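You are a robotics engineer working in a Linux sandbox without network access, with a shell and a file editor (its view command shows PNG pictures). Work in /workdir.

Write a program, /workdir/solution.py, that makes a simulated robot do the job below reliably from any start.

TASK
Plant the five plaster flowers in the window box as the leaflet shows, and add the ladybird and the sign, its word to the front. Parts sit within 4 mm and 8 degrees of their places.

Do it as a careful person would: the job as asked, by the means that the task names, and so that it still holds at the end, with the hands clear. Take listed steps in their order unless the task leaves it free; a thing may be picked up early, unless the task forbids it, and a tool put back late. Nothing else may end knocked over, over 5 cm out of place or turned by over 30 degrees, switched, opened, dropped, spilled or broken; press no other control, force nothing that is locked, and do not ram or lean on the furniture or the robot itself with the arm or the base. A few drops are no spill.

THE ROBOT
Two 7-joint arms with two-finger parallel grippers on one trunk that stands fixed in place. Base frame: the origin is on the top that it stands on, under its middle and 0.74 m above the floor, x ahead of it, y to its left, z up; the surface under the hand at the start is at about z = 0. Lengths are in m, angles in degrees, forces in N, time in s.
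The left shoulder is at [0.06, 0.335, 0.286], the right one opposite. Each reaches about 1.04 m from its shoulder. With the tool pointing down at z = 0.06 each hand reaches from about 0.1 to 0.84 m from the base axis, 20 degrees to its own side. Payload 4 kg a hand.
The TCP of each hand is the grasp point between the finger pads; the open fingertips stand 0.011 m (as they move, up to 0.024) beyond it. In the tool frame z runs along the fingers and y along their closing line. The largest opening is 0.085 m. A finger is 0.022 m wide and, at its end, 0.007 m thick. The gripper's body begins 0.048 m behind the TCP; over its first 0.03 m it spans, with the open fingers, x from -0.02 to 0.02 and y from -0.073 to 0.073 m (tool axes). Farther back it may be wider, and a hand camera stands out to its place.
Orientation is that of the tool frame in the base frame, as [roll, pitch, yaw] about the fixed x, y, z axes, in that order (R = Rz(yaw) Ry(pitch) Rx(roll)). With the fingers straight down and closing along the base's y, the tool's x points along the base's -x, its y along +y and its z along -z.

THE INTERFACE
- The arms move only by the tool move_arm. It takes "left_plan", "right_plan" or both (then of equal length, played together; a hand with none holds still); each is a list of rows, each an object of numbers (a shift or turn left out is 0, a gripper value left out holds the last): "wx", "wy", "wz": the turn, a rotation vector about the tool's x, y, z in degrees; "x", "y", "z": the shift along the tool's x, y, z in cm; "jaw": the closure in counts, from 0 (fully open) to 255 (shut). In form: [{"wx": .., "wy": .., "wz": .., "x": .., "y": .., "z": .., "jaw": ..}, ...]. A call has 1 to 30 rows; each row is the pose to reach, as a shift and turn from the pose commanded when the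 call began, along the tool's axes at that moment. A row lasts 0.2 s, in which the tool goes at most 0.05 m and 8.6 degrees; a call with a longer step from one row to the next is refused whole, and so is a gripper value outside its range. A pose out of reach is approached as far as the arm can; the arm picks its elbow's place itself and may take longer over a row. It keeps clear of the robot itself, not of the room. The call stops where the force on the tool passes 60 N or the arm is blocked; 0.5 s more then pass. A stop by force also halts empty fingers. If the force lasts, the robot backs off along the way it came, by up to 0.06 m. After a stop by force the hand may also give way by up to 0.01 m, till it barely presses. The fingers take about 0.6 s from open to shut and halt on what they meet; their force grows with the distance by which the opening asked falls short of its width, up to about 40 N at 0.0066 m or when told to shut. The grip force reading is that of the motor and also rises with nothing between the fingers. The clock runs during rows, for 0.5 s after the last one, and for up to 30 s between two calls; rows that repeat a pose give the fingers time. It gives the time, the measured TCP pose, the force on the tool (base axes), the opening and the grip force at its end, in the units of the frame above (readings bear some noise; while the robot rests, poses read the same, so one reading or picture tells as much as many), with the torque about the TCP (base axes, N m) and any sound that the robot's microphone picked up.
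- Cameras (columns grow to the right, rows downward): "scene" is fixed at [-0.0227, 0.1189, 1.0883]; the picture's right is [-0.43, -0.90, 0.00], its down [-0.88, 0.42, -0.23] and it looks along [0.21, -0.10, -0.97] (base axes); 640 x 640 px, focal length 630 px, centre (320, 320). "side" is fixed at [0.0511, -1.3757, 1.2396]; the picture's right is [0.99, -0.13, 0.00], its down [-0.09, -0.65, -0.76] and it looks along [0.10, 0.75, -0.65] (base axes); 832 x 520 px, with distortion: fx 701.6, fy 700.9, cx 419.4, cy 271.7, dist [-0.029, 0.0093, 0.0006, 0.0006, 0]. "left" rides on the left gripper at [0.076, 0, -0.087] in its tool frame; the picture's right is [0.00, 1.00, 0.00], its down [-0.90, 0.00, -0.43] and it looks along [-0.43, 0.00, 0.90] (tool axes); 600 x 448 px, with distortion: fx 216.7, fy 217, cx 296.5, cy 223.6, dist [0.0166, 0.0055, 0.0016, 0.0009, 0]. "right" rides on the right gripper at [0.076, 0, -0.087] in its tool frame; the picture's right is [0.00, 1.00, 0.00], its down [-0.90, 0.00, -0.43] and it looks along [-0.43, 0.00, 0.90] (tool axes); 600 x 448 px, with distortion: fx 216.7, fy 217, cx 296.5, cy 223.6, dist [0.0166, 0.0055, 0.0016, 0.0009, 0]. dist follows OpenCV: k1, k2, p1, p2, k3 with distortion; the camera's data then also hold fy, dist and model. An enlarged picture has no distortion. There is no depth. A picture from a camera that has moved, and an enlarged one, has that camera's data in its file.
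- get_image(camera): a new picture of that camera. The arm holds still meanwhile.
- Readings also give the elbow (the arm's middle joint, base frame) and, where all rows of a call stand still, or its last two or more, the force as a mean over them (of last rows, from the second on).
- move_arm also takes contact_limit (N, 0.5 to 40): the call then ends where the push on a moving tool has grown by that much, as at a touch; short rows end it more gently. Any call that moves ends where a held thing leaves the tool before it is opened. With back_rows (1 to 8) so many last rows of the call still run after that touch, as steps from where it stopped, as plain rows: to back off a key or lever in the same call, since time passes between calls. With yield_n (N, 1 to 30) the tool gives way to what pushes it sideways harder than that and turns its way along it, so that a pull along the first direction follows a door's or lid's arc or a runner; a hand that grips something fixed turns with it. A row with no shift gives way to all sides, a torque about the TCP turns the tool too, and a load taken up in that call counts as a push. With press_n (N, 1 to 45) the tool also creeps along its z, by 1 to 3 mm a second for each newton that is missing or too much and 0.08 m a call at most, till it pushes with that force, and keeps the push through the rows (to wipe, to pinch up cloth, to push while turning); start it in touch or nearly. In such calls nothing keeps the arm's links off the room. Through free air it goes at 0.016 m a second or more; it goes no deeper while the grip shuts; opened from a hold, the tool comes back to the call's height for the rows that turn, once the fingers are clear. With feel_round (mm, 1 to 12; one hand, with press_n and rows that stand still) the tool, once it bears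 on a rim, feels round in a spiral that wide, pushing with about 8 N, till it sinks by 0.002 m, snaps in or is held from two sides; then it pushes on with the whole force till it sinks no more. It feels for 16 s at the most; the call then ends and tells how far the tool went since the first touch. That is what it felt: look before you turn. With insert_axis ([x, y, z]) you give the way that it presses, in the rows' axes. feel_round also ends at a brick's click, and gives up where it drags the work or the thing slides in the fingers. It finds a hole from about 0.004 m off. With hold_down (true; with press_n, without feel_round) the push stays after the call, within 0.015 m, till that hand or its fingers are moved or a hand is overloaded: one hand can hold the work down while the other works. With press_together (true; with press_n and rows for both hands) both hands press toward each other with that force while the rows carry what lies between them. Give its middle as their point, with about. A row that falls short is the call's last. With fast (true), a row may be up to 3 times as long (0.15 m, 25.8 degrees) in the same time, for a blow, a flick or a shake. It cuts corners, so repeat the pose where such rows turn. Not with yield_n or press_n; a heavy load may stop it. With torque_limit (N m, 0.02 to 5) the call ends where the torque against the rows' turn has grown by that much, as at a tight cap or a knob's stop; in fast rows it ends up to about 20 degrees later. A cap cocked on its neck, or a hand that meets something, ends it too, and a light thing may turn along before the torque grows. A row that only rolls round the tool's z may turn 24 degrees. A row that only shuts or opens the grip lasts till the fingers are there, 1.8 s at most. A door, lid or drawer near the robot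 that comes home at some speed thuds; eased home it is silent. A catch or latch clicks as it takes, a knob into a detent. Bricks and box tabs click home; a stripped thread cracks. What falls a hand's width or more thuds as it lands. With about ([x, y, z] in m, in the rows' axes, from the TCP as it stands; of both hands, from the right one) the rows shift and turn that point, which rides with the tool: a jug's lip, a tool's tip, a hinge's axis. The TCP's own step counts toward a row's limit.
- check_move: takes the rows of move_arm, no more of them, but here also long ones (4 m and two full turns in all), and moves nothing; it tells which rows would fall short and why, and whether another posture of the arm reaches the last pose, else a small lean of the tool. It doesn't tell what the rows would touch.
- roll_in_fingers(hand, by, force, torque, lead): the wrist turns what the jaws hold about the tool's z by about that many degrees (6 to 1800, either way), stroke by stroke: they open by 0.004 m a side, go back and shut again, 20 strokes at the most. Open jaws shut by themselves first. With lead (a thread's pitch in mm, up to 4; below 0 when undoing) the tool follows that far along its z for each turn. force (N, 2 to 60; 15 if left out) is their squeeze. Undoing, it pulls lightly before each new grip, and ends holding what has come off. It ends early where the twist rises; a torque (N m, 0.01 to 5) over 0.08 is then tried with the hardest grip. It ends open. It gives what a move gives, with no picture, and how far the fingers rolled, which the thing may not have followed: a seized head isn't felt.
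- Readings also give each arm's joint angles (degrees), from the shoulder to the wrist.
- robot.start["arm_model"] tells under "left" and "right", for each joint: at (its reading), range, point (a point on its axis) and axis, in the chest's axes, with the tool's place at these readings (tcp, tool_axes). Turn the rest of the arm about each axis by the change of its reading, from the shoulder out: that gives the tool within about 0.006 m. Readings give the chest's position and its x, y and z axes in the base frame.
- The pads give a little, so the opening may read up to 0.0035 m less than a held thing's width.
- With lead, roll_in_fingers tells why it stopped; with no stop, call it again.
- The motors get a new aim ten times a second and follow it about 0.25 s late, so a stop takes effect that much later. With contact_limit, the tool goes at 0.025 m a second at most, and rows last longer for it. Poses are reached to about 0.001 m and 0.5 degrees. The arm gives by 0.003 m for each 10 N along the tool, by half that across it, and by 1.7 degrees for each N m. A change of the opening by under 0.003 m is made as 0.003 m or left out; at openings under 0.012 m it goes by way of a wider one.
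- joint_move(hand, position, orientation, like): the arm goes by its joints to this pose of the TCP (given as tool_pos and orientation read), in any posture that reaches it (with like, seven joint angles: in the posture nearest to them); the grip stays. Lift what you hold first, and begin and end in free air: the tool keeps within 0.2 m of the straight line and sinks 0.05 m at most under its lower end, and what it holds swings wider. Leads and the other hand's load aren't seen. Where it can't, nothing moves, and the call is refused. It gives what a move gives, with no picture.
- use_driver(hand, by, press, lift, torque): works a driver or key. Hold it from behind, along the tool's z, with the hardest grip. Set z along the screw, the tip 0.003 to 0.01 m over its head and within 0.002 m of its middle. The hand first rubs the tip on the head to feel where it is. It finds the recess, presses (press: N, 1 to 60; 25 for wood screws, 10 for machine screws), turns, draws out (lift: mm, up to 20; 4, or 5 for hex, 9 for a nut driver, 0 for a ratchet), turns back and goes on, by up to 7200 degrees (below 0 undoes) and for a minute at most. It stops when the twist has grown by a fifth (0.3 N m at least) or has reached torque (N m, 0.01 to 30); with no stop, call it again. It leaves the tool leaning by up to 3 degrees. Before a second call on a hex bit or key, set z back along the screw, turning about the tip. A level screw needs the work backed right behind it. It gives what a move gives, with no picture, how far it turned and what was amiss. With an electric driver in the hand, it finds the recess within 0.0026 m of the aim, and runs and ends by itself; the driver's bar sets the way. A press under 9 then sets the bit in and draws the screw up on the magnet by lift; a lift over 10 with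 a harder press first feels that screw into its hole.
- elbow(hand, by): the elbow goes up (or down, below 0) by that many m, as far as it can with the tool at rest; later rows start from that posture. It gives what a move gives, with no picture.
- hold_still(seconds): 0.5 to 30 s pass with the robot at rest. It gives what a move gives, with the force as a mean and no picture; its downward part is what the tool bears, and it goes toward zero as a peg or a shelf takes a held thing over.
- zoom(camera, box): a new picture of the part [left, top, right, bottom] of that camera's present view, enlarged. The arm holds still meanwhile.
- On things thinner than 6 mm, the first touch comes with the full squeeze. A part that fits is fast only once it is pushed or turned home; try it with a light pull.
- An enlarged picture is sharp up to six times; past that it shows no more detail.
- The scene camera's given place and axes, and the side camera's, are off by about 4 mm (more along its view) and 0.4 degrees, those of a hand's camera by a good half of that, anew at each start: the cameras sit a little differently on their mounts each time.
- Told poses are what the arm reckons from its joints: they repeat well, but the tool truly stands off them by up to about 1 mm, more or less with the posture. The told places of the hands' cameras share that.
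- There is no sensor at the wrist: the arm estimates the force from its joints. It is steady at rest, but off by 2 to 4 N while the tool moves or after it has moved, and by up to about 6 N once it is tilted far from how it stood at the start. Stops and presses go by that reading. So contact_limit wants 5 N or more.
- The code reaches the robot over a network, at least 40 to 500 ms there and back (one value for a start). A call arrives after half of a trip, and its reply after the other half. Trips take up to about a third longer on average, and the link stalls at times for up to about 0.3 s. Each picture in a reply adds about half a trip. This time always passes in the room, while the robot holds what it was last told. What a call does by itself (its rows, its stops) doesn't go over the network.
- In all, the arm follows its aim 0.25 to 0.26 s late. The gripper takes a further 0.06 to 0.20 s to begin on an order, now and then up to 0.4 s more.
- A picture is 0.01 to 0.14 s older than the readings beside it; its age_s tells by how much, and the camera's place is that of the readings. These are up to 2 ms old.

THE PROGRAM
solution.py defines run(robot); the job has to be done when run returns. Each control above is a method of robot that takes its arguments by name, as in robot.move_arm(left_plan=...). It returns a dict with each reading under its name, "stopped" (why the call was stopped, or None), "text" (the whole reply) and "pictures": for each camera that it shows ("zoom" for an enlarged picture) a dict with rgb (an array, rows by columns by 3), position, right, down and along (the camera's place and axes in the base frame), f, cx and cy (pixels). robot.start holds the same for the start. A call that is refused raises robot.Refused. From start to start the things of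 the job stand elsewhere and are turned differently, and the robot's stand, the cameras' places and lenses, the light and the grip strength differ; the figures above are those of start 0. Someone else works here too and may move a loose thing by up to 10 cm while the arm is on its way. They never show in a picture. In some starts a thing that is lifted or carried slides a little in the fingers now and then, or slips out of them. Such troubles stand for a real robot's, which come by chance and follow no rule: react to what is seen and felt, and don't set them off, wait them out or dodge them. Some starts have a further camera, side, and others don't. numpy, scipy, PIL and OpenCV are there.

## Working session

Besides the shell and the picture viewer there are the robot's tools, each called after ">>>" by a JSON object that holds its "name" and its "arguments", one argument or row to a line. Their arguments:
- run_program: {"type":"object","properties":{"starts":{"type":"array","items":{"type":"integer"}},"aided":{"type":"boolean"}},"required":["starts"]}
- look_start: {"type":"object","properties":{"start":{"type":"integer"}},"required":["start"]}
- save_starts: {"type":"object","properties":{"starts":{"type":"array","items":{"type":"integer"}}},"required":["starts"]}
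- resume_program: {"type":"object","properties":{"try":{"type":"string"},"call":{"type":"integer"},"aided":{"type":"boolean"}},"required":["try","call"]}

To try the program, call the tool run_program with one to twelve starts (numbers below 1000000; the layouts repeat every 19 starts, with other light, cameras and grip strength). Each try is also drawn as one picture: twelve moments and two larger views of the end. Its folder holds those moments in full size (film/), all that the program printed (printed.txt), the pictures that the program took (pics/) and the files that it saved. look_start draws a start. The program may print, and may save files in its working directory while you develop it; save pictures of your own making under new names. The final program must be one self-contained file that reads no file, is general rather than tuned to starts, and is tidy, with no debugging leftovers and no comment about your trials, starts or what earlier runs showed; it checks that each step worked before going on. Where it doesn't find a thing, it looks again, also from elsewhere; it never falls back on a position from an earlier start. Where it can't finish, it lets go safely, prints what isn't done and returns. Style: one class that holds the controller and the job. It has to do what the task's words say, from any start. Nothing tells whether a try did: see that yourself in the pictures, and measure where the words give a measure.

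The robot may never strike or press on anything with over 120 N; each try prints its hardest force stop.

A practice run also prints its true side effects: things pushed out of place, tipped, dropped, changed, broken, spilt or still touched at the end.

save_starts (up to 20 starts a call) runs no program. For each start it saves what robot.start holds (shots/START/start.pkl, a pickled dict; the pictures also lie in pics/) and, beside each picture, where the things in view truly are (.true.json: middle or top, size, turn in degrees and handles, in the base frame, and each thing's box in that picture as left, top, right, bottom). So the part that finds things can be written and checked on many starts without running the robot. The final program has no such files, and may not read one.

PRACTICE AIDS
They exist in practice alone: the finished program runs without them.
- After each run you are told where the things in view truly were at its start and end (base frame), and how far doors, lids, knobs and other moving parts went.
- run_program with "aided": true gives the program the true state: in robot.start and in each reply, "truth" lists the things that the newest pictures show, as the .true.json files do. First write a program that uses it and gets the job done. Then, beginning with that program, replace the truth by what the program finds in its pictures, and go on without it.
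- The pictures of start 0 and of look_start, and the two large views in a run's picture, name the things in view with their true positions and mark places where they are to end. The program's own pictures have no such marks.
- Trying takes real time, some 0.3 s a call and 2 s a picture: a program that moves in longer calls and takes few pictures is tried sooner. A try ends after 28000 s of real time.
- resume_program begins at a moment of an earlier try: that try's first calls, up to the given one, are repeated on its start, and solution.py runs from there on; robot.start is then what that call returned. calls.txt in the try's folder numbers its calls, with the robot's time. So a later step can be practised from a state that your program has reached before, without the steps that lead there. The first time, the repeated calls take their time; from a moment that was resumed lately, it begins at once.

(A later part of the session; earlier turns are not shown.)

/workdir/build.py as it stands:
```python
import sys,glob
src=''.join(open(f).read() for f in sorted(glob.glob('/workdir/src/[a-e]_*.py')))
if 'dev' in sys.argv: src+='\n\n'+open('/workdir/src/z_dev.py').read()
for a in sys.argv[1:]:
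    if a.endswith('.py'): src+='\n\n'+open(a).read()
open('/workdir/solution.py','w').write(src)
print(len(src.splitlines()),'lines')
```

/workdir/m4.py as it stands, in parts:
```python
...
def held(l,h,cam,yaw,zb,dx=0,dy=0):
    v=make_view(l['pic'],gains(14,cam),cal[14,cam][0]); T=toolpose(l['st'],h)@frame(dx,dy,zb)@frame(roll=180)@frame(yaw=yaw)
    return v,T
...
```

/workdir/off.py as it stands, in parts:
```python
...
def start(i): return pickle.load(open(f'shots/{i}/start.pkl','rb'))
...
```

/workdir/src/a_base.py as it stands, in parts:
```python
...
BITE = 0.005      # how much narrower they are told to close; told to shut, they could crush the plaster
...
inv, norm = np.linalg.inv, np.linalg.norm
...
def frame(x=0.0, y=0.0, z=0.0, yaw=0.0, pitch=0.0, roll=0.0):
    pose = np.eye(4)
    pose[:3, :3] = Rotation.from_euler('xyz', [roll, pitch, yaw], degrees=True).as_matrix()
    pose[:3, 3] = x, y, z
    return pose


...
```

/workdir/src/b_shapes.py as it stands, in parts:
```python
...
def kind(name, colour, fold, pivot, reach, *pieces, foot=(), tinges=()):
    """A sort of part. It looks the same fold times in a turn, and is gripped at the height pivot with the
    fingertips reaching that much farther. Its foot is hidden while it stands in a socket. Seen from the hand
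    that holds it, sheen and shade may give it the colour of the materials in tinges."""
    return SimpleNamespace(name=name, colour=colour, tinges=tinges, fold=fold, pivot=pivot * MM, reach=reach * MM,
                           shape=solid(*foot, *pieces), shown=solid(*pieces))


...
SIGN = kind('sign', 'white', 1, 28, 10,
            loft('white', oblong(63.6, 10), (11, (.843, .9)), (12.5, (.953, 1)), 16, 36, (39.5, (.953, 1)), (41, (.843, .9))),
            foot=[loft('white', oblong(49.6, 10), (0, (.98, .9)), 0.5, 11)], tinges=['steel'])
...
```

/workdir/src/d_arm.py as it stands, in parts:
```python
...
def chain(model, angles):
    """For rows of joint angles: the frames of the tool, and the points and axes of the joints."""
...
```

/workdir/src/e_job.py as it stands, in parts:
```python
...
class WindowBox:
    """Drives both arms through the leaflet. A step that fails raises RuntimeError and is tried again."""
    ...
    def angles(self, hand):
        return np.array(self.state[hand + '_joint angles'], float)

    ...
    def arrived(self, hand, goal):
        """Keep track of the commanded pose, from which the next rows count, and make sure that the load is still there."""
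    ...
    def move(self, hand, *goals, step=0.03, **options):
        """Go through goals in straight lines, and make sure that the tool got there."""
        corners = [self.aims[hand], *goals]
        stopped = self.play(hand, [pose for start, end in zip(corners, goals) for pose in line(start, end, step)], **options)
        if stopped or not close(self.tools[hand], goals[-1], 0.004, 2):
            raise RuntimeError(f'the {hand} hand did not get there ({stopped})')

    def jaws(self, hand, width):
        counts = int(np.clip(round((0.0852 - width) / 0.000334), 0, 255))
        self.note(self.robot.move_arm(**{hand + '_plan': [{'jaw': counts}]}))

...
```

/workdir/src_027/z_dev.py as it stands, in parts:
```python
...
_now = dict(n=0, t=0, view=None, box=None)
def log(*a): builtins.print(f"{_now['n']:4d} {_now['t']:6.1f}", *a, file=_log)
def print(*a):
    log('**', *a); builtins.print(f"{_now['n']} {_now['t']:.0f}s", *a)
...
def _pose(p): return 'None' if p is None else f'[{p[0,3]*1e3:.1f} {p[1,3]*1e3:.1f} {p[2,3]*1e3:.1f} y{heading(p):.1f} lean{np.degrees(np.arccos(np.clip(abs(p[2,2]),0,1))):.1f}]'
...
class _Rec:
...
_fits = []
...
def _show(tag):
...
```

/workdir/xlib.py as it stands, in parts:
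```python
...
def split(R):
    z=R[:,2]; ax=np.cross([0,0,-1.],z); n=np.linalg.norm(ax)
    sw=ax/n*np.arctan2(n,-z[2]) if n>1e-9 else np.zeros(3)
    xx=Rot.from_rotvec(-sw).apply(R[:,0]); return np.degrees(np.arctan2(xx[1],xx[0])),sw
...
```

View /workdir/v/r2b.png

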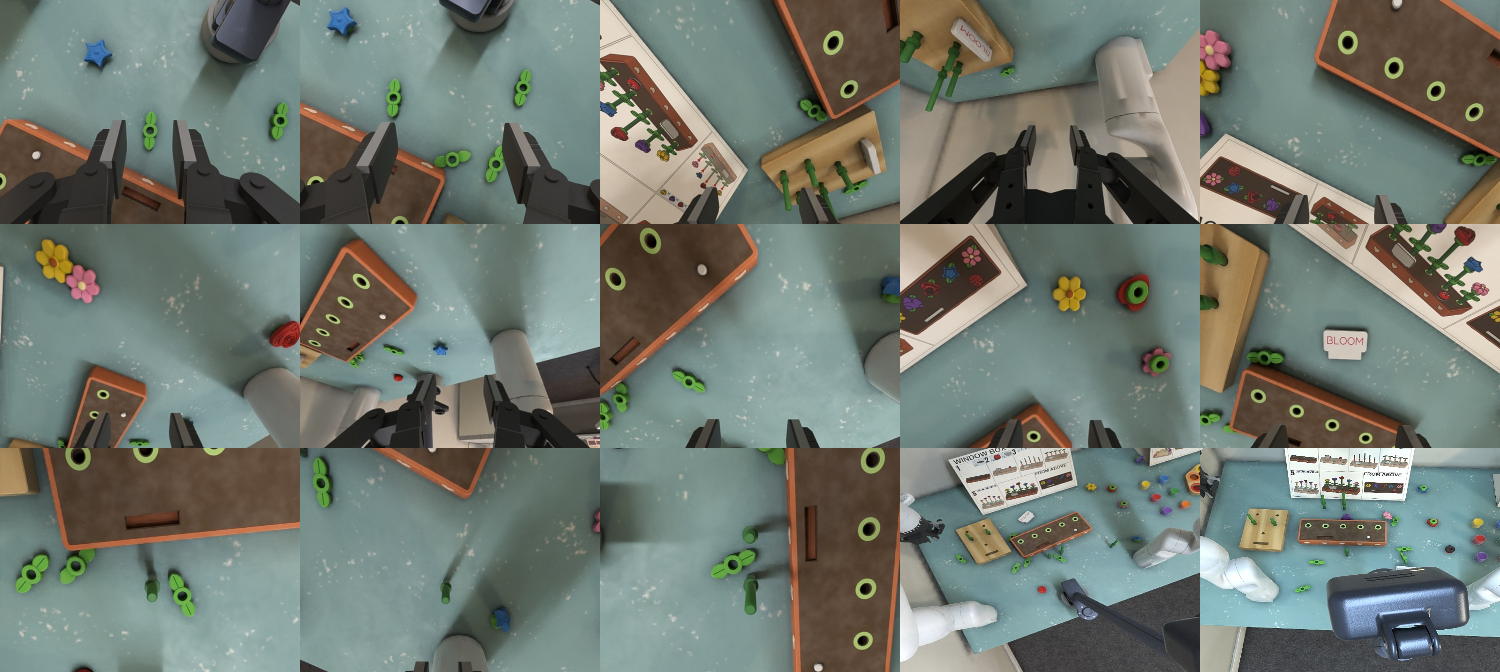

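```bash
cd /workdir && cat > x2.py <<'E'

# practice harness: let some parts go on their way, and leave the rest to the program
_h = dict(rng=None, todo={}, n=0)
def _drop(self):
    hand = self.hand; w = self.state[hand + '_width']
    log('DROP', self.held.kind.name, _pose(self.tools[hand] @ inv(self.grip.pose)))
    self.jaws(hand, w + .007); self.jaws(hand, max(w - BITE, .003))
    self.arrived(hand, self.aims[hand])
_sw = WindowBox.swing
def _swing(self, hand, goal, posture, splits=2):
    if self.held and hand == self.hand and id(self.held) in _h['todo']:
        share = _h['todo'].pop(id(self.held))
        if share > .1:
            mid = self.angles(hand) + share * (posture - self.angles(hand))
            _sw(self, hand, chain(self.models[hand], mid[None])[0][0], mid)
        if self.held.kind.fold == 24 or self.held.kind is SIGN:
            try: self.move(hand, self.aims[hand] @ frame(pitch=-12))
            except RuntimeError: pass
        _drop(self)
    return _sw(self, hand, goal, posture, splits)
WindowBox.swing = _swing
_rl = recognise_loose
def recognise_loose(view, kind, point, fallen, before=None):
    t0 = time.process_time(); o = _rl(view, kind, point, fallen, before)
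    if fallen:
        log('  loose?', kind.name, _pose(o[0]), f'tilt {np.degrees(np.arccos(np.clip(o[0][2,2],-1,1))):.0f} cover {o[1]:.2f} share {o[2]:.2f} cpu {time.process_time()-t0:.1f}')
        _h['n'] += 1
        pickle.dump(dict(view={k: v for k, v in vars(view).items() if k not in ('sure',)}, kind=kind.name, point=point, before=before, out=o), open(f"loose{_now['n']:04d}_{_h['n']}.pkl", 'wb'))
        _fits[:] = [(view, kind.shape, [kind.colour], o[0], o[2])]; _show(f"loose{_h['n']}"); _fits.clear()
    return o
def run(robot):
    box = _now['box'] = WindowBox(_Rec(robot))
    rng = np.random.default_rng(int(abs(robot.start['left_tool_pos'][0]) * 1e5))
    P = box.parts
    chosen = [P[6], P[5], P[rng.integers(5)], *[P[k] for k in rng.choice(np.arange(12, 17), 2, False)], *[P[k] for k in rng.choice(np.arange(7, 12), 3, False)]]
    _h['todo'] = {id(p): (0 if rng.random() < .5 else rng.uniform(.1, .6)) for p in chosen}
    try: box.run()
    except Exception:
        log(traceback.format_exc()); print('CRASH')
    log(f'cpu {time.process_time():.0f}')
E
timeout 500 python fake.py 0 1 3 && python build.py dev x2.py
```

```text
== layout 0 others 9878 lady [ 0.328 -0.317]
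  cpu 16 sim 474 []
== layout 1 others 9745 lady [ 0.314 -0.334]
  leaf pair      [l c6.7 t2.6 l15 w56] [l c0.9 t0.9 l15 w57]
  leaf pair      [l c9.6 t1.9 l30 w21] [none] ASIDE [l c0.0 t0.0 l30 w21] [l c1.0 t0.0 l0 w21] [l c0.9 t0.8 l0 w21]
  cpu 16 sim 477 []
== layout 3 others 17459 lady [ 0.211 -0.39 ]
      !! limit left [ -9.  17. -47.  71.  12.  97. 145.]
      travel left [-10.  21. -45.  97.  16.  69. 141.] [  8.  -4.   0. 101.   0.  83.  -8.] 3.8 3.5 0.0 3.2 0.9 3.7 0.1 51.3 61.3 3.7 0.1 3.3 0.1 2.9 0.2
      travel right [ 17.  37.  -0.  98. -11.  73. -16.] [  79.   42.    0.   61.    0.   77. -101.] 71.2 0.0 3.2 0.0 55.6 0.0 1.1
      travel right [  79.   45.   -0.   68.    0.   67. -101.] [ 49.  18.   0. 102.   0.  60. -50.] 54.2 1.1 0.0
  cpu 23 sim 493 []
1648 lines
```

>>> {"name": "run_program", "arguments": {
  "starts": [0,2,4,9]
}}

```text
start 0: the program ran to its end; ended at 4911 s after 2546 calls; force stops 0; side effects: none; picture: runs/028_start0/film.png
truly, at the start (base frame, m): plaster planter middle [0.319, -0.056, 0.023], turned -85.0 degrees; short stem middle [0.373, 0.19, 0.052], turned -87.0 degrees; leaf pair middle [0.351, 0.306, 0.007], turned -163.0 degrees; yellow daisy head middle [0.477, -0.196, 0.011], turned -93.0 degrees; medium stem middle [0.469, 0.16, 0.065], turned -87.0 degrees; leaf pair middle [0.204, 0.143, 0.007], turned 6.0 degrees; purple bud head middle [0.543, -0.322, 0.012], turned 13.0 degrees; long stem middle [0.466, 0.229, 0.078], turned -87.0 degrees; leaf pair middle [0.088, 0.124, 0.007], turned -165.0 degrees; red rose head middle [0.143, -0.409, 0.012], turned -28.0 degrees; medium stem middle [0.416, 0.227, 0.065], turned -87.0 degrees; leaf pair middle [0.433, -0.261, 0.007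], turned 177.0 degrees; blue star flower head middle [0.137, -0.161, 0.011], turned 169.0 degrees; short stem middle [0.419, 0.157, 0.052], turned -87.0 degrees; leaf pair middle [0.263, -0.3, 0.007], turned -90.0 degrees; pink daisy head middle [0.442, -0.317, 0.011], turned 15.0 degrees
truly, at the end (base frame, m): plaster planter middle [0.319, -0.056, 0.023], turned -85.0 degrees; short stem middle [0.353, -0.174, 0.06], turned -36.0 degrees; leaf pair middle [0.329, 0.066, 0.075], turned 130.0 degrees; yellow daisy head middle [0.33, 0.066, 0.104], turned -84.0 degrees; medium stem middle [0.335, 0.006, 0.073], turned -70.0 degrees; leaf pair middle [0.341, -0.054, 0.075], turned -49.0 degrees; purple bud head middle [0.335, 0.008, 0.131], turned -84.0 degrees; long stem middle [0.341, -0.054, 0.086], turned -99.0 degrees; leaf pair middle [0.335, 0.006, 0.075], turned 131.0 degrees; red rose head middle [0.343, -0.053, 0.157], turned -84.0 degrees; medium stem middle [0.347, -0.114, 0.073], turned -100.0 degrees; leaf pair middle [0.353, -0.173, 0.075], turned -49.0 degrees; blue star flower head middle [0.068, -0.234, 0.018], turned 26.0 degrees; short stem middle [0.33, 0.065, 0.06], turned -83.0 degrees; leaf pair middle [0.347, -0.115, 0.075], turned -50.0 degrees; pink daisy head middle [0.353, -0.174, 0.104], turned 35.0 degrees
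51 117s ladybird: it has left the fingers
190 477s sign: it has left the fingers
374 799s sign: it is not where it was
558 1138s sign: it is not where it was
732 1456s sign: it is not where it was
906 1757s sign: it is not where it was
1084 2083s sign: it is not where it was
1275 2414s sign: it is not where it was
1458 2747s sign: it is not where it was
1632 3064s sign: it is not where it was
1817 3393s sign: it is not where it was
1913 3573s short stem: it has left the fingers
1937 3618s short stem: it has to come in otherwise than was thought
2001 3749s leaf pair: it has left the fingers
2045 3828s leaf pair: it has left the fingers
2089 3912s leaf pair: it has to come in otherwise than was thought
2113 3956s yellow daisy: it has left the fingers
2199 4118s purple bud: it has left the fingers
2224 4174s purple bud: the fingers did not get hold of it
2231 4190s purple bud: the fingers did not get hold of it
2240 4219s purple bud: the fingers did not get hold of it
2249 4240s purple bud: the fingers did not get hold of it
2258 4268s purple bud: the fingers did not get hold of it
2267 4289s purple bud: the fingers did not get hold of it
2276 4320s purple bud: the fingers did not get hold of it
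2285 4341s purple bud: the fingers did not get hold of it
2294 4368s purple bud: the fingers did not get hold of it
2309 4397s blue star: it has left the fingers
2319 4397s blue star: it is out of reach
2319 4397s blue star: it is out of reach
2319 4397s blue star: it is out of reach
2319 4397s blue star: it is out of reach
2319 4397s blue star: it is out of reach
2319 4397s blue star: it is out of reach
2319 4397s blue star: it is out of reach
2319 4397s blue star: it is out of reach
2319 4397s blue star: it is out of reach
2476 4708s sign: it is nowhere to be seen
2476 4708s sign: it is nowhere to be seen
2476 4708s sign: it is nowhere to be seen
2485 4738s purple bud: the fingers did not get hold of it
2494 4760s purple bud: the fingers did not get hold of it
2503 4791s purple bud: the fingers did not get hold of it
2545 4902s blue star: it is out of reach
2545 4902s blue star: it is out of reach
2545 4902s blue star: it is out of reach
2545 4902s blue star: it is out of reach
2545 4902s blue star: it is out of reach
2545 4902s blue star: it is out of reach
2545 4902s blue star: it is out of reach
2545 4902s blue star: it is out of reach
2545 4902s blue star: it is out of reach
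2545 4902s blue star: it is out of reach
2546 4910s Not in place: sign, blue star

start 2: the program ran to its end; ended at 3045 s after 1613 calls; force stops 0; side effects: none; picture: runs/028_start2/film.png
truly, at the start (base frame, m): plaster planter middle [0.345, 0.092, 0.023], turned -89.0 degrees; short stem middle [0.322, 0.364, 0.052], turned -91.0 degrees; leaf pair middle [0.458, 0.187, 0.007], turned -132.0 degrees; yellow daisy head middle [0.366, -0.14, 0.011], turned -135.0 degrees; medium stem middle [0.416, 0.327, 0.065], turned -91.0 degrees; leaf pair middle [0.199, 0.172, 0.007], turned -88.0 degrees; purple bud head middle [0.574, -0.25, 0.012], turned -142.0 degrees; long stem middle [0.417, 0.397, 0.078], turned -91.0 degrees; leaf pair middle [0.075, 0.208, 0.007], turned -60.0 degrees; red rose head middle [0.094, -0.036, 0.012], turned 79.0 degrees; medium stem middle [0.367, 0.398, 0.065], turned -91.0 degrees; leaf pair middle [0.463, -0.087, 0.007], turned -99.0 degrees; blue star flower head middle [0.459, -0.193, 0.011], turned -142.0 degrees; short stem middle [0.366, 0.328, 0.052], turned -91.0 degrees; leaf pair middle [0.217, -0.036, 0.007], turned -63.0 degrees; pink daisy head middle [0.248, 0.157, 0.011], turned -81.0 degrees
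truly, at the end (base frame, m): plaster planter middle [0.345, 0.092, 0.023], turned -89.0 degrees; short stem middle [0.368, -0.027, 0.06], turned -101.0 degrees; leaf pair middle [0.387, 0.17, 0.047], turned 176.0 degrees; yellow daisy head middle [0.366, 0.213, 0.104], turned -30.0 degrees; medium stem middle [0.366, 0.153, 0.073], turned -121.0 degrees; leaf pair middle [0.199, 0.172, 0.007], turned -88.0 degrees; purple bud head middle [0.574, -0.25, 0.012], turned -142.0 degrees; long stem middle [0.367, 0.093, 0.086], turned -179.0 degrees; leaf pair middle [0.366, 0.213, 0.075], turned -54.0 degrees; red rose head middle [0.369, 0.094, 0.157], turned -89.0 degrees; medium stem middle [0.357, 0.349, 0.042], turned -133.0 degrees; leaf pair middle [0.369, -0.027, 0.075], turned -55.0 degrees; blue star flower head middle [0.459, -0.193, 0.011], turned -142.0 degrees; short stem middle [0.366, 0.213, 0.06], turned -133.0 degrees; leaf pair middle [0.366, 0.093, 0.075], turned -54.0 degrees; pink daisy head middle [0.368, -0.027, 0.104], turned -29.0 degrees
51 118s ladybird: it has left the fingers
88 193s sign: it has left the fingers
316 600s sign: it is not where it was
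343 639s sign: it lies otherwise than was thought
343 639s sign: it is out of reach
343 639s sign: it is out of reach
343 639s sign: it is out of reach
343 639s sign: it is out of reach
343 639s sign: it is out of reach
343 639s sign: it is out of reach
343 639s sign: it is out of reach
396 740s medium stem: it has left the fingers
479 911s medium stem: it is nowhere to be seen
556 1081s medium stem: it is nowhere to be seen
633 1251s medium stem: it is nowhere to be seen
709 1407s leaf pair: it has left the fingers
722 1419s leaf pair: it is not where it was
730 1433s leaf pair: it is not where it was
733 1442s leaf pair: it is not where it was
741 1454s leaf pair: it is not where it was
744 1464s leaf pair: it is not where it was
752 1475s leaf pair: it is not where it was
760 1490s leaf pair: it is not where it was
767 1501s leaf pair: it is not where it was
771 1510s leaf pair: it is not where it was
827 1638s yellow daisy: it has left the fingers
862 1715s pink daisy: the fingers did not get hold of it
866 1723s pink daisy: it is not where it was
883 1753s pink daisy: it has left the fingers
922 1827s red rose: it has left the fingers
976 1978s sign: it is not where it was
1216 2413s sign: it is not where it was
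1365 2696s sign: it is not where it was
1375 2704s sign: it is not where it was
1383 2719s sign: it is not where it was
1390 2735s sign: it is not where it was
1398 2750s sign: it is not where it was
1404 2766s sign: it lies otherwise than was thought
1407 2768s sign: it is not where it was
1410 2771s sign: it is not where it was
1410 2771s medium stem: it is nowhere to be seen
1410 2771s medium stem: it is nowhere to be seen
1410 2771s medium stem: it is nowhere to be seen
1417 2787s leaf pair: it is not where it was
1440 2816s leaf pair: it is not where it was
1461 2841s leaf pair: it is not where it was
1483 2870s leaf pair: it is not where it was
1504 2897s leaf pair: it is not where it was
1525 2924s leaf pair: it is not where it was
1546 2951s leaf pair: it is not where it was
1568 2980s leaf pair: it is not where it was
1590 3009s leaf pair: it is not where it was
1612 3037s leaf pair: it is not where it was
1613 3045s Not in place: sign, medium stem, leaf pair, leaf pair, purple bud, blue star

start 4: the program ran to its end; ended at 4184 s after 2181 calls; force stops 2, the hardest at 60 N; side effects: none; picture: runs/028_start4/film.png
truly, at the start (base frame, m): plaster planter middle [0.375, 0.032, 0.023], turned -95.0 degrees; short stem middle [0.353, 0.336, 0.052], turned -76.0 degrees; leaf pair middle [0.071, 0.203, 0.007], turned 119.0 degrees; yellow daisy head middle [0.23, -0.214, 0.011], turned -69.0 degrees; medium stem middle [0.454, 0.326, 0.065], turned -76.0 degrees; leaf pair middle [0.478, 0.134, 0.007], turned 104.0 degrees; purple bud head middle [0.449, -0.351, 0.012], turned 143.0 degrees; long stem middle [0.436, 0.394, 0.078], turned -76.0 degrees; leaf pair middle [0.215, 0.298, 0.007], turned -174.0 degrees; red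 rose head middle [0.402, -0.17, 0.012], turned 124.0 degrees; medium stem middle [0.388, 0.382, 0.065], turned -76.0 degrees; leaf pair middle [0.178, -0.315, 0.007], turned 146.0 degrees; blue star flower head middle [0.52, -0.24, 0.011], turned -76.0 degrees; short stem middle [0.405, 0.314, 0.052], turned -76.0 degrees; leaf pair middle [0.439, -0.258, 0.007], turned -43.0 degrees; pink daisy head middle [0.148, 0.009, 0.011], turned -54.0 degrees
truly, at the end (base frame, m): plaster planter middle [0.376, 0.032, 0.023], turned -95.0 degrees; short stem middle [0.388, -0.09, 0.06], turned -80.0 degrees; leaf pair middle [0.392, -0.03, 0.075], turned 120.0 degrees; yellow daisy head middle [0.407, 0.149, 0.104], turned -95.0 degrees; medium stem middle [0.402, 0.09, 0.073], turned -140.0 degrees; leaf pair middle [0.478, 0.134, 0.007], turned 103.0 degrees; purple bud head middle [0.401, 0.092, 0.131], turned -95.0 degrees; long stem middle [0.526, 0.392, 0.023], turned -113.0 degrees; leaf pair middle [0.407, 0.15, 0.075], turned -60.0 degrees; red rose head middle [0.402, -0.17, 0.012], turned 124.0 degrees; medium stem middle [0.393, -0.03, 0.073], turned 176.0 degrees; leaf pair middle [0.388, -0.089, 0.075], turned 120.0 degrees; blue star flower head middle [0.391, -0.031, 0.13], turned 122.0 degrees; leaf pair middle [0.403, 0.091, 0.075], turned 121.0 degrees; pink daisy head middle [0.388, -0.09, 0.104], turned 146.0 degrees; little sign middle [0.384, 0.218, 0.005], turned -86.0 degrees
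48 115s ladybird: it has left the fingers
87 201s sign: it has left the fingers
388 723s sign: it is nowhere to be seen
655 1235s sign: it is nowhere to be seen
908 1703s sign: it is nowhere to be seen
923 1750s long stem: it has left the fingers
938 1770s long stem: it lies otherwise than was thought
938 1770s long stem: it is out of reach
938 1770s long stem: it is out of reach
938 1770s long stem: it is out of reach
938 1770s long stem: it is out of reach
938 1770s long stem: it is out of reach
938 1770s long stem: it is out of reach
938 1770s long stem: it is out of reach
938 1770s long stem: it is out of reach
1032 1960s leaf pair: it has left the fingers
1115 2144s leaf pair: it has left the fingers
1178 2269s pink daisy: it has left the fingers
1269 2452s blue star: it has left the fingers
1284 2475s blue star: the right hand did not get there (None)
1285 2477s blue star: the right hand did not get there (None)
1288 2482s blue star: the right hand did not get there (None)
1289 2484s blue star: the right hand did not get there (None)
1292 2489s blue star: the right hand did not get there (None)
1293 2491s blue star: the right hand did not get there (None)
1299 2509s blue star: the left hand did not get there (stopped in row 8 (left hand): the force on the tool passed its limit at 60 N (the readings are from after the stop); the commanded pose is now the measured one)
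1303 2527s blue star: the left hand did not get there (stopped in row 9 (left hand): the force on the tool passed its limit at 60 N (the readings are from after the stop); the commanded pose is now the measured one)
1598 3076s sign: it is nowhere to be seen
1881 3597s sign: it is nowhere to be seen
2160 4112s sign: it is nowhere to be seen
2160 4112s long stem: it is out of reach
2160 4112s long stem: it is out of reach
2160 4112s long stem: it is out of reach
2160 4112s long stem: it is out of reach
2160 4112s long stem: it is out of reach
2160 4112s long stem: it is out of reach
2160 4112s long stem: it is out of reach
2160 4112s long stem: it is out of reach
2160 4112s long stem: it is out of reach
2160 4112s long stem: it is out of reach
2180 4184s Not in place: sign, long stem, leaf pair, red rose

start 9: the program ran to its end; ended at 4990 s after 2303 calls; force stops 0; side effects: none; picture: runs/028_start9/film.png
truly, at the start (base frame, m): plaster planter middle [0.299, 0.092, 0.023], turned -88.0 degrees; short stem middle [0.306, 0.352, 0.052], turned -77.0 degrees; leaf pair middle [0.168, 0.298, 0.007], turned -103.0 degrees; yellow daisy head middle [0.256, -0.107, 0.011], turned -67.0 degrees; medium stem middle [0.407, 0.339, 0.065], turned -77.0 degrees; leaf pair middle [0.421, 0.144, 0.007], turned -172.0 degrees; purple bud head middle [0.392, -0.275, 0.012], turned -126.0 degrees; long stem middle [0.391, 0.407, 0.078], turned -77.0 degrees; leaf pair middle [0.302, -0.178, 0.007], turned 39.0 degrees; red rose head middle [0.133, 0.007, 0.012], turned -65.0 degrees; medium stem middle [0.342, 0.396, 0.065], turned -77.0 degrees; leaf pair middle [0.147, 0.126, 0.007], turned -121.0 degrees; blue star flower head middle [0.375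, -0.192, 0.011], turned 172.0 degrees; short stem middle [0.358, 0.328, 0.052], turned -77.0 degrees; leaf pair middle [0.112, -0.131, 0.007], turned 104.0 degrees; pink daisy head middle [0.417, -0.019, 0.011], turned 118.0 degrees
truly, at the end (base frame, m): plaster planter middle [0.299, 0.092, 0.023], turned -88.0 degrees; short stem middle [0.324, -0.027, 0.06], turned -75.0 degrees; leaf pair middle [0.168, 0.298, 0.007], turned -103.0 degrees; yellow daisy head middle [0.318, 0.213, 0.104], turned -28.0 degrees; medium stem middle [0.319, 0.153, 0.073], turned -134.0 degrees; leaf pair middle [0.324, -0.027, 0.075], turned 127.0 degrees; purple bud head middle [0.318, 0.154, 0.131], turned -89.0 degrees; long stem middle [0.321, 0.092, 0.086], turned -179.0 degrees; leaf pair middle [0.32, 0.092, 0.075], turned 126.0 degrees; red rose head middle [0.323, 0.093, 0.157], turned -88.0 degrees; medium stem middle [0.433, 0.372, 0.037], turned -104.0 degrees; leaf pair middle [0.318, 0.213, 0.075], turned 127.0 degrees; blue star flower head middle [0.373, -0.191, 0.011], turned 173.0 degrees; short stem middle [0.318, 0.213, 0.06], turned -149.0 degrees; leaf pair middle [0.319, 0.153, 0.075], turned 127.0 degrees; pink daisy head middle [0.324, -0.027, 0.104], turned 92.0 degrees
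49 124s ladybird: it has left the fingers
161 420s sign: it has left the fingers
317 731s sign: it is not where it was
440 994s sign: it is not where it was
571 1278s sign: it is not where it was
693 1544s sign: it is not where it was
815 1798s sign: it is not where it was
943 2072s sign: it is not where it was
1075 2355s sign: it is not where it was
1202 2617s sign: it is not where it was
1326 2882s sign: it is not where it was
1381 2991s medium stem: it has left the fingers
1388 2999s medium stem: it lies otherwise than was thought
1388 2999s medium stem: it is out of reach
1388 2999s medium stem: it is out of reach
1388 2999s medium stem: it is out of reach
1388 2999s medium stem: it is out of reach
1388 2999s medium stem: it is out of reach
1388 2999s medium stem: it is out of reach
1388 2999s medium stem: it is out of reach
1388 2999s medium stem: it is out of reach
1442 3114s leaf pair: it has left the fingers
1560 3377s pink daisy: it has left the fingers
1597 3452s purple bud: it has left the fingers
1654 3605s red rose: it has left the fingers
1719 3800s sign: it is not where it was
1874 4109s sign: it is not where it was
1883 4127s sign: it is not where it was
1890 4143s sign: it is not where it was
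1899 4161s sign: it is not where it was
1906 4178s sign: it is not where it was
2062 4491s sign: it is not where it was
2070 4507s sign: it is not where it was
2077 4524s sign: it is not where it was
2086 4542s sign: it is not where it was
2090 4550s medium stem: it lies otherwise than was thought
2094 4557s medium stem: it is not where it was
2198 4771s medium stem: it is nowhere to be seen
2301 4985s medium stem: it is nowhere to be seen
2302 4989s Not in place: sign, medium stem, leaf pair, blue star
```

```bash
cd /workdir && for s in 0 2 4 9; do echo "== $s"; grep -E "DROP|loose\?|\*\*" runs/028_start$s/log.txt | sed 's/  */ /g' | grep -E "sign" | awk '!seen[$3 $4 $5 $6 $7 $8]++' | head -24 | cut -c1-140; done
```

```text
== 0
 186 472.0 DROP sign [317.3 186.5 185.0 y-87.3 lean12.0]
 190 476.7 ** sign: it has left the fingers
 194 476.7 loose? sign [152.8 -298.7 0.0 y91.7 lean0.0] tilt 0 cover 0.45 share 0.18 cpu 1.1
 195 476.7 loose? sign [124.9 77.9 41.0 y-150.0 lean0.0] tilt 180 cover 0.63 share 0.00 cpu 1.1
 196 476.7 loose? sign [330.6 188.2 41.0 y-86.9 lean0.0] tilt 180 cover 0.51 share 0.48 cpu 1.2
 197 476.7 loose? sign [57.3 -6.7 0.0 y50.0 lean0.0] tilt 0 cover 0.40 share 0.00 cpu 1.1
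 198 476.7 loose? sign [241.1 -166.6 41.0 y-84.9 lean0.0] tilt 180 cover 0.04 share 0.32 cpu 1.2
 199 476.7 loose? sign [106.1 261.0 5.0 y-5.6 lean90.0] tilt 90 cover 0.36 share 1.00 cpu 0.9
 203 476.7 loose? sign [76.4 -363.3 5.0 y-74.0 lean90.0] tilt 90 cover 0.34 share 0.23 cpu 0.8
 204 476.7 loose? sign [464.3 -314.0 -0.0 y143.5 lean0.0] tilt 0 cover 0.06 share 0.11 cpu 1.1
 205 476.7 loose? sign [344.9 -518.5 41.0 y-59.4 lean0.0] tilt 180 cover 0.11 share 0.19 cpu 1.2
 206 476.7 loose? sign [438.9 -514.3 5.0 y123.2 lean90.0] tilt 90 cover 0.10 share 0.23 cpu 1.3
 207 476.7 loose? sign [273.6 -611.6 5.0 y108.8 lean90.0] tilt 90 cover 0.10 share 0.23 cpu 1.4
 208 476.7 loose? sign [43.4 -406.5 41.0 y-130.8 lean0.0] tilt 180 cover 0.53 share 0.32 cpu 1.3
 209 476.7 loose? sign [328.8 -222.2 41.0 y-174.7 lean0.0] tilt 180 cover 0.03 share 0.37 cpu 1.5
 210 476.7 loose? sign [333.2 201.5 41.0 y-25.5 lean0.0] tilt 180 cover 0.32 share 0.06 cpu 1.3
 211 476.7 loose? sign [420.0 -730.8 41.0 y-64.8 lean0.0] tilt 180 cover 0.05 share 0.30 cpu 1.4
 212 476.7 loose? sign [276.2 -649.6 41.0 y-65.2 lean0.0] tilt 180 cover 0.06 share 0.02 cpu 1.2
 213 476.7 loose? sign [265.4 -32.5 41.0 y-84.7 lean0.0] tilt 180 cover 0.06 share 0.38 cpu 1.4
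 214 476.7 loose? sign [479.9 150.4 -0.0 y57.9 lean0.0] tilt 0 cover 0.27 share 0.13 cpu 1.3
 218 476.7 loose? sign [272.8 -616.6 5.0 y76.3 lean90.0] tilt 90 cover 0.13 share 0.22 cpu 1.2
 219 476.7 loose? sign [446.3 -364.9 -0.0 y56.2 lean0.0] tilt 0 cover 0.07 share 0.05 cpu 1.2
 220 476.7 loose? sign [358.4 -532.2 5.0 y72.8 lean90.0] tilt 90 cover 0.11 share 0.26 cpu 1.1
 221 476.7 loose? sign [443.1 -533.7 5.0 y67.4 lean90.0] tilt 90 cover 0.12 share 0.24 cpu 1.2
== 2
 84 187.4 DROP sign [297.8 332.1 188.6 y-90.6 lean11.8]
 88 192.7 ** sign: it has left the fingers
 92 192.7 loose? sign [95.0 -170.3 5.0 y46.2 lean90.0] tilt 90 cover 0.23 share 0.21 cpu 1.2
 93 192.7 loose? sign [65.5 -193.8 41.0 y-127.8 lean0.0] tilt 180 cover 0.33 share 0.19 cpu 0.9
 94 192.7 loose? sign [116.3 -16.5 5.0 y98.5 lean90.0] tilt 90 cover 0.17 share 0.11 cpu 1.1
 95 192.7 loose? sign [-14.4 -262.0 5.0 y-79.5 lean90.0] tilt 90 cover 0.35 share 0.19 cpu 1.1
 96 192.7 loose? sign [263.2 111.4 41.0 y-89.0 lean0.0] tilt 180 cover 0.03 share 0.38 cpu 1.2
 97 192.7 loose? sign [282.4 325.3 41.0 y-89.3 lean0.0] tilt 180 cover 0.38 share 0.41 cpu 1.4
 98 192.7 loose? sign [13.7 -255.8 -0.0 y30.0 lean0.0] tilt 0 cover 0.29 share 0.10 cpu 1.0
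 99 192.7 loose? sign [-122.2 -322.7 -0.0 y58.2 lean0.0] tilt 0 cover 0.22 share 0.30 cpu 1.0
 103 192.7 loose? sign [467.8 496.5 -0.0 y32.1 lean0.0] tilt 0 cover 0.51 share 0.46 cpu 1.1
 104 192.7 loose? sign [330.8 -396.3 41.0 y-140.6 lean0.0] tilt 180 cover 0.12 share 0.18 cpu 1.4
 105 192.7 loose? sign [172.4 -412.3 41.0 y-46.9 lean0.0] tilt 180 cover 0.35 share 0.26 cpu 1.3
 106 192.7 loose? sign [468.4 348.2 -0.0 y0.3 lean0.0] tilt 0 cover 0.50 share 0.46 cpu 1.0
 107 192.7 loose? sign [-12.2 -306.6 41.0 y-178.4 lean0.0] tilt 180 cover 0.70 share 0.37 cpu 1.6
 108 192.7 loose? sign [169.4 -415.3 -0.0 y137.1 lean0.0] tilt 0 cover 0.38 share 0.15 cpu 1.3
 109 192.7 loose? sign [421.6 439.5 -0.0 y9.4 lean0.0] tilt 0 cover 0.61 share 0.23 cpu 1.4
 113 192.7 loose? sign [286.6 404.6 -0.0 y136.5 lean0.0] tilt 0 cover 0.26 share 0.10 cpu 1.2
 114 192.7 loose? sign [452.7 388.1 -0.0 y91.3 lean0.0] tilt 0 cover 0.12 share 0.20 cpu 1.2
 119 228.2 loose? sign [330.7 -396.3 41.0 y-140.6 lean0.0] tilt 180 cover 0.12 share 0.18 cpu 1.4
 120 228.2 loose? sign [170.6 -410.6 -0.0 y133.8 lean0.0] tilt 0 cover 0.35 share 0.25 cpu 1.3
 121 228.2 loose? sign [146.7 -259.7 41.0 y-85.4 lean0.0] tilt 180 cover 0.37 share 0.06 cpu 1.3
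 122 228.2 loose? sign [-9.7 -306.6 41.0 y-178.3 lean0.0] tilt 180 cover 0.70 share 0.34 cpu 1.4
 123 228.2 loose? sign [171.6 -417.5 41.0 y-43.6 lean0.0] tilt 180 cover 0.37 share 0.15 cpu 1.3
== 4
 83 196.7 DROP sign [358.3 212.3 190.9 y-85.8 lean11.8]
 87 201.4 ** sign: it has left the fingers
 91 201.4 loose? sign [95.5 14.3 -0.0 y18.3 lean0.0] tilt 0 cover 0.23 share 0.10 cpu 1.3
 92 201.4 loose? sign [119.0 -367.5 5.0 y-51.5 lean90.0] tilt 90 cover 0.44 share 0.21 cpu 1.1
 93 201.4 loose? sign [362.9 216.9 5.0 y-86.1 lean90.0] tilt 90 cover 0.63 share 0.94 cpu 1.4
 94 201.4 loose? sign [245.0 -224.2 -0.0 y60.2 lean0.0] tilt 0 cover 0.16 share 0.19 cpu 1.0
 95 201.4 loose? sign [369.5 301.0 5.0 y104.7 lean90.0] tilt 90 cover 0.00 share 0.12 cpu 1.1
 96 201.4 loose? sign [303.7 -54.4 5.0 y63.9 lean90.0] tilt 90 cover 0.02 share 0.02 cpu 1.3
 97 201.4 loose? sign [-128.0 -300.8 5.0 y-89.9 lean90.0] tilt 90 cover 0.08 share 0.29 cpu 1.2
 98 201.4 loose? sign [180.7 -314.3 41.0 y-35.1 lean0.0] tilt 180 cover 0.32 share 0.30 cpu 1.5
 102 201.4 loose? sign [473.6 262.6 -0.0 y9.5 lean0.0] tilt 0 cover 0.33 share 0.37 cpu 1.3
 103 201.4 loose? sign [-95.3 374.9 41.0 y-90.3 lean0.0] tilt 180 cover 0.50 share 0.48 cpu 1.1
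 104 201.4 loose? sign [363.3 217.0 5.0 y-86.4 lean90.0] tilt 90 cover 0.62 share 0.73 cpu 1.3
 105 201.4 loose? sign [438.1 -415.4 5.0 y129.0 lean90.0] tilt 90 cover 0.11 share 0.21 cpu 1.2
 106 201.4 loose? sign [316.0 -441.7 5.0 y-53.8 lean90.0] tilt 90 cover 0.13 share 0.24 cpu 1.3
 107 201.4 loose? sign [110.7 -410.1 41.0 y-20.1 lean0.0] tilt 180 cover 0.43 share 0.11 cpu 1.2
 108 201.4 loose? sign [589.7 284.5 -0.0 y171.9 lean0.0] tilt 0 cover 0.45 share 0.12 cpu 1.1
 109 201.4 loose? sign [526.1 310.3 -0.0 y27.9 lean0.0] tilt 0 cover 0.40 share 0.34 cpu 1.2
 110 201.4 loose? sign [83.4 -395.7 -0.0 y153.2 lean0.0] tilt 0 cover 0.44 share 0.08 cpu 1.1
 111 201.4 loose? sign [547.5 130.6 -0.0 y89.9 lean0.0] tilt 0 cover 0.58 share 0.30 cpu 1.3
 112 201.4 loose? sign [572.3 176.6 41.0 y-12.3 lean0.0] tilt 180 cover 0.51 share 0.15 cpu 1.3
 116 201.4 loose? sign [268.0 -498.3 5.0 y122.4 lean90.0] tilt 90 cover 0.14 share 0.20 cpu 1.5
 117 201.4 loose? sign [344.9 -420.1 41.0 y-72.1 lean0.0] tilt 180 cover 0.17 share 0.16 cpu 1.2
 118 201.4 loose? sign [439.4 -426.3 -0.0 y99.2 lean0.0] tilt 0 cover 0.13 share 0.05 cpu 1.2
== 9
 157 414.3 DROP sign [265.3 342.4 189.0 y-76.8 lean12.0]
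 161 420.2 ** sign: it has left the fingers
 165 420.2 loose? sign [17.7 -147.6 5.0 y-111.0 lean90.0] tilt 90 cover 0.23 share 0.20 cpu 1.0
 166 420.2 loose? sign [20.8 -187.7 -0.0 y39.9 lean0.0] tilt 0 cover 0.25 share 0.12 cpu 0.9
 167 420.2 loose? sign [-24.2 -284.9 5.0 y75.9 lean90.0] tilt 90 cover 0.30 share 0.14 cpu 1.0
 168 420.2 loose? sign [13.5 -291.8 -0.0 y61.7 lean0.0] tilt 0 cover 0.35 share 0.39 cpu 1.1
 169 420.2 loose? sign [-91.3 -482.9 5.0 y68.8 lean90.0] tilt 90 cover 0.48 share 0.23 cpu 0.8
 170 420.2 loose? sign [119.2 5.6 5.0 y102.4 lean90.0] tilt 90 cover 0.25 share 0.11 cpu 1.1
 171 420.2 loose? sign [-44.3 -567.8 41.0 y-103.3 lean0.0] tilt 180 cover 0.38 share 0.04 cpu 0.8
 172 420.2 loose? sign [272.7 336.8 41.0 y-72.5 lean0.0] tilt 180 cover 0.64 share 0.26 cpu 1.2
 173 420.2 loose? sign [213.6 82.7 41.0 y-88.5 lean0.0] tilt 180 cover 0.06 share 0.31 cpu 0.9
 174 420.2 loose? sign [128.1 -351.2 5.0 y82.9 lean90.0] tilt 90 cover 0.38 share 0.08 cpu 1.2
 175 420.2 loose? sign [4.2 -56.3 -0.0 y39.8 lean0.0] tilt 0 cover 0.35 share 0.24 cpu 1.1
 179 420.2 loose? sign [3.9 -44.9 41.0 y-171.7 lean0.0] tilt 180 cover 0.41 share 0.22 cpu 1.2
 180 420.2 loose? sign [351.9 297.6 41.0 y-167.0 lean0.0] tilt 180 cover 0.04 share 0.35 cpu 1.3
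 181 420.2 loose? sign [261.0 337.7 41.0 y-172.4 lean0.0] tilt 180 cover 0.24 share 0.09 cpu 1.3
 182 420.2 loose? sign [286.9 458.3 41.0 y-118.7 lean0.0] tilt 180 cover 0.19 share 0.07 cpu 2.1
 183 420.2 loose? sign [-149.5 83.0 41.0 y-89.9 lean0.0] tilt 180 cover 0.34 share 0.36 cpu 1.2
 187 420.2 loose? sign [428.4 -294.9 5.0 y-140.9 lean90.0] tilt 90 cover 0.18 share 0.37 cpu 1.1
 188 420.2 loose? sign [225.7 -454.5 -0.0 y49.4 lean0.0] tilt 0 cover 0.15 share 0.12 cpu 1.3
 189 420.2 loose? sign [191.4 -752.6 5.0 y-109.4 lean90.0] tilt 90 cover 0.03 share 0.02 cpu 1.2
 190 420.2 loose? sign [266.2 62.1 -0.0 y48.1 lean0.0] tilt 0 cover 0.07 share 0.10 cpu 0.9
 191 420.2 loose? sign [238.4 235.3 -0.0 y89.7 lean0.0] tilt 0 cover 0.17 share 0.27 cpu 1.0
 192 420.2 loose? sign [518.1 -458.4 5.0 y120.8 lean90.0] tilt 90 cover 0.56 share 0.12 cpu 1.1
```

```bash
cd /workdir && du -sh runs/028_* && df -h /workdir | tail -1 && ls runs/028_start4/ov | wc -l
```

```text
2.6G	runs/028_start0
1.2G	runs/028_start2
2.4G	runs/028_start4
2.0G	runs/028_start9
/dev/vda        252G   13G   69G  16% /
1488
```

```bash
cd /workdir && for s in 0 2 4 9; do ls runs/028_start$s/film | tail -3 | tr '\n' ' '; done; echo; python - <<'E'
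import cv2,glob,numpy as np
rows=[]
for s,ns in ((0,(196,210)),(2,(97,)),(4,(93,104)),(9,(172,181))):
    for n in ns:
        f=glob.glob(f'runs/028_start{s}/ov/{n:04d}_loose*.jpg')[0]; rows.append(cv2.resize(cv2.imread(f),(400,300)))
for s in (0,2,9):
    import re
    L=open(f'runs/028_start{s}/log.txt').read().split('\n')
    k=[i for i,l in enumerate(L) if 'sign: it is not where' in l][0]
    ms=[l for l in L[:k] if ' measure sign' in l][-2:]
    for l in ms:
        print(s,re.sub(' +',' ',l)[:200]); n=int(l.split()[0])
        g=glob.glob(f'runs/028_start{s}/ov/{n:04d}_measure*.jpg')
        if g and len(rows)<12: rows.append(cv2.resize(cv2.imread(g[0]),(400,300)))
while len(rows)<12: rows.append(rows[0]*0)
cv2.imwrite('v/r3.png',np.vstack([np.hstack(rows[i:i+4]) for i in range(0,12,4)]))
E
```

```text
09_3635s.png 10_4498s.png 11_4911s.png 09_2882s.png 10_2963s.png 11_3045s.png 09_3156s.png 10_3629s.png 11_4184s.png 09_4210s.png 10_4560s.png 11_4990s.png 
0  370 787.1 measure sign True [340.4 185.9 24.0 y-86.4 lean0.0] (2.2 16.6 -0.0 | 0.0 0.0 0.8) [0.5, 0.5, 0.44]
0  373 798.8 measure sign False [340.4 185.9 24.0 y-86.4 lean0.0] (0.0 0.0 0.0 | 0.0 0.0 -0.0) [0.31, 0.31, 0.31]
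2  311 593.3 measure sign True [299.9 362.9 24.0 y90.6 lean0.0] (2.2 28.2 0.0 | -0.0 -0.0 -178.3) [0.55, 0.53, 0.52]
2  314 600.1 measure sign False [299.9 362.9 24.0 y90.6 lean0.0] (-0.0 0.0 0.0 | 0.0 0.0 -0.0) [0.05, 0.26, 0.27]
9  308 707.4 measure sign True [272.4 342.0 24.0 y104.0 lean0.0] (2.1 14.8 -0.0 | -0.0 -0.0 -179.1) [0.43, 0.42, 0.42]
9  311 719.1 measure sign False [272.4 342.0 24.0 y104.0 lean0.0] (0.0 0.0 0.0 | 0.0 0.0 -0.0) [0.34, 0.25, 0.25]
```

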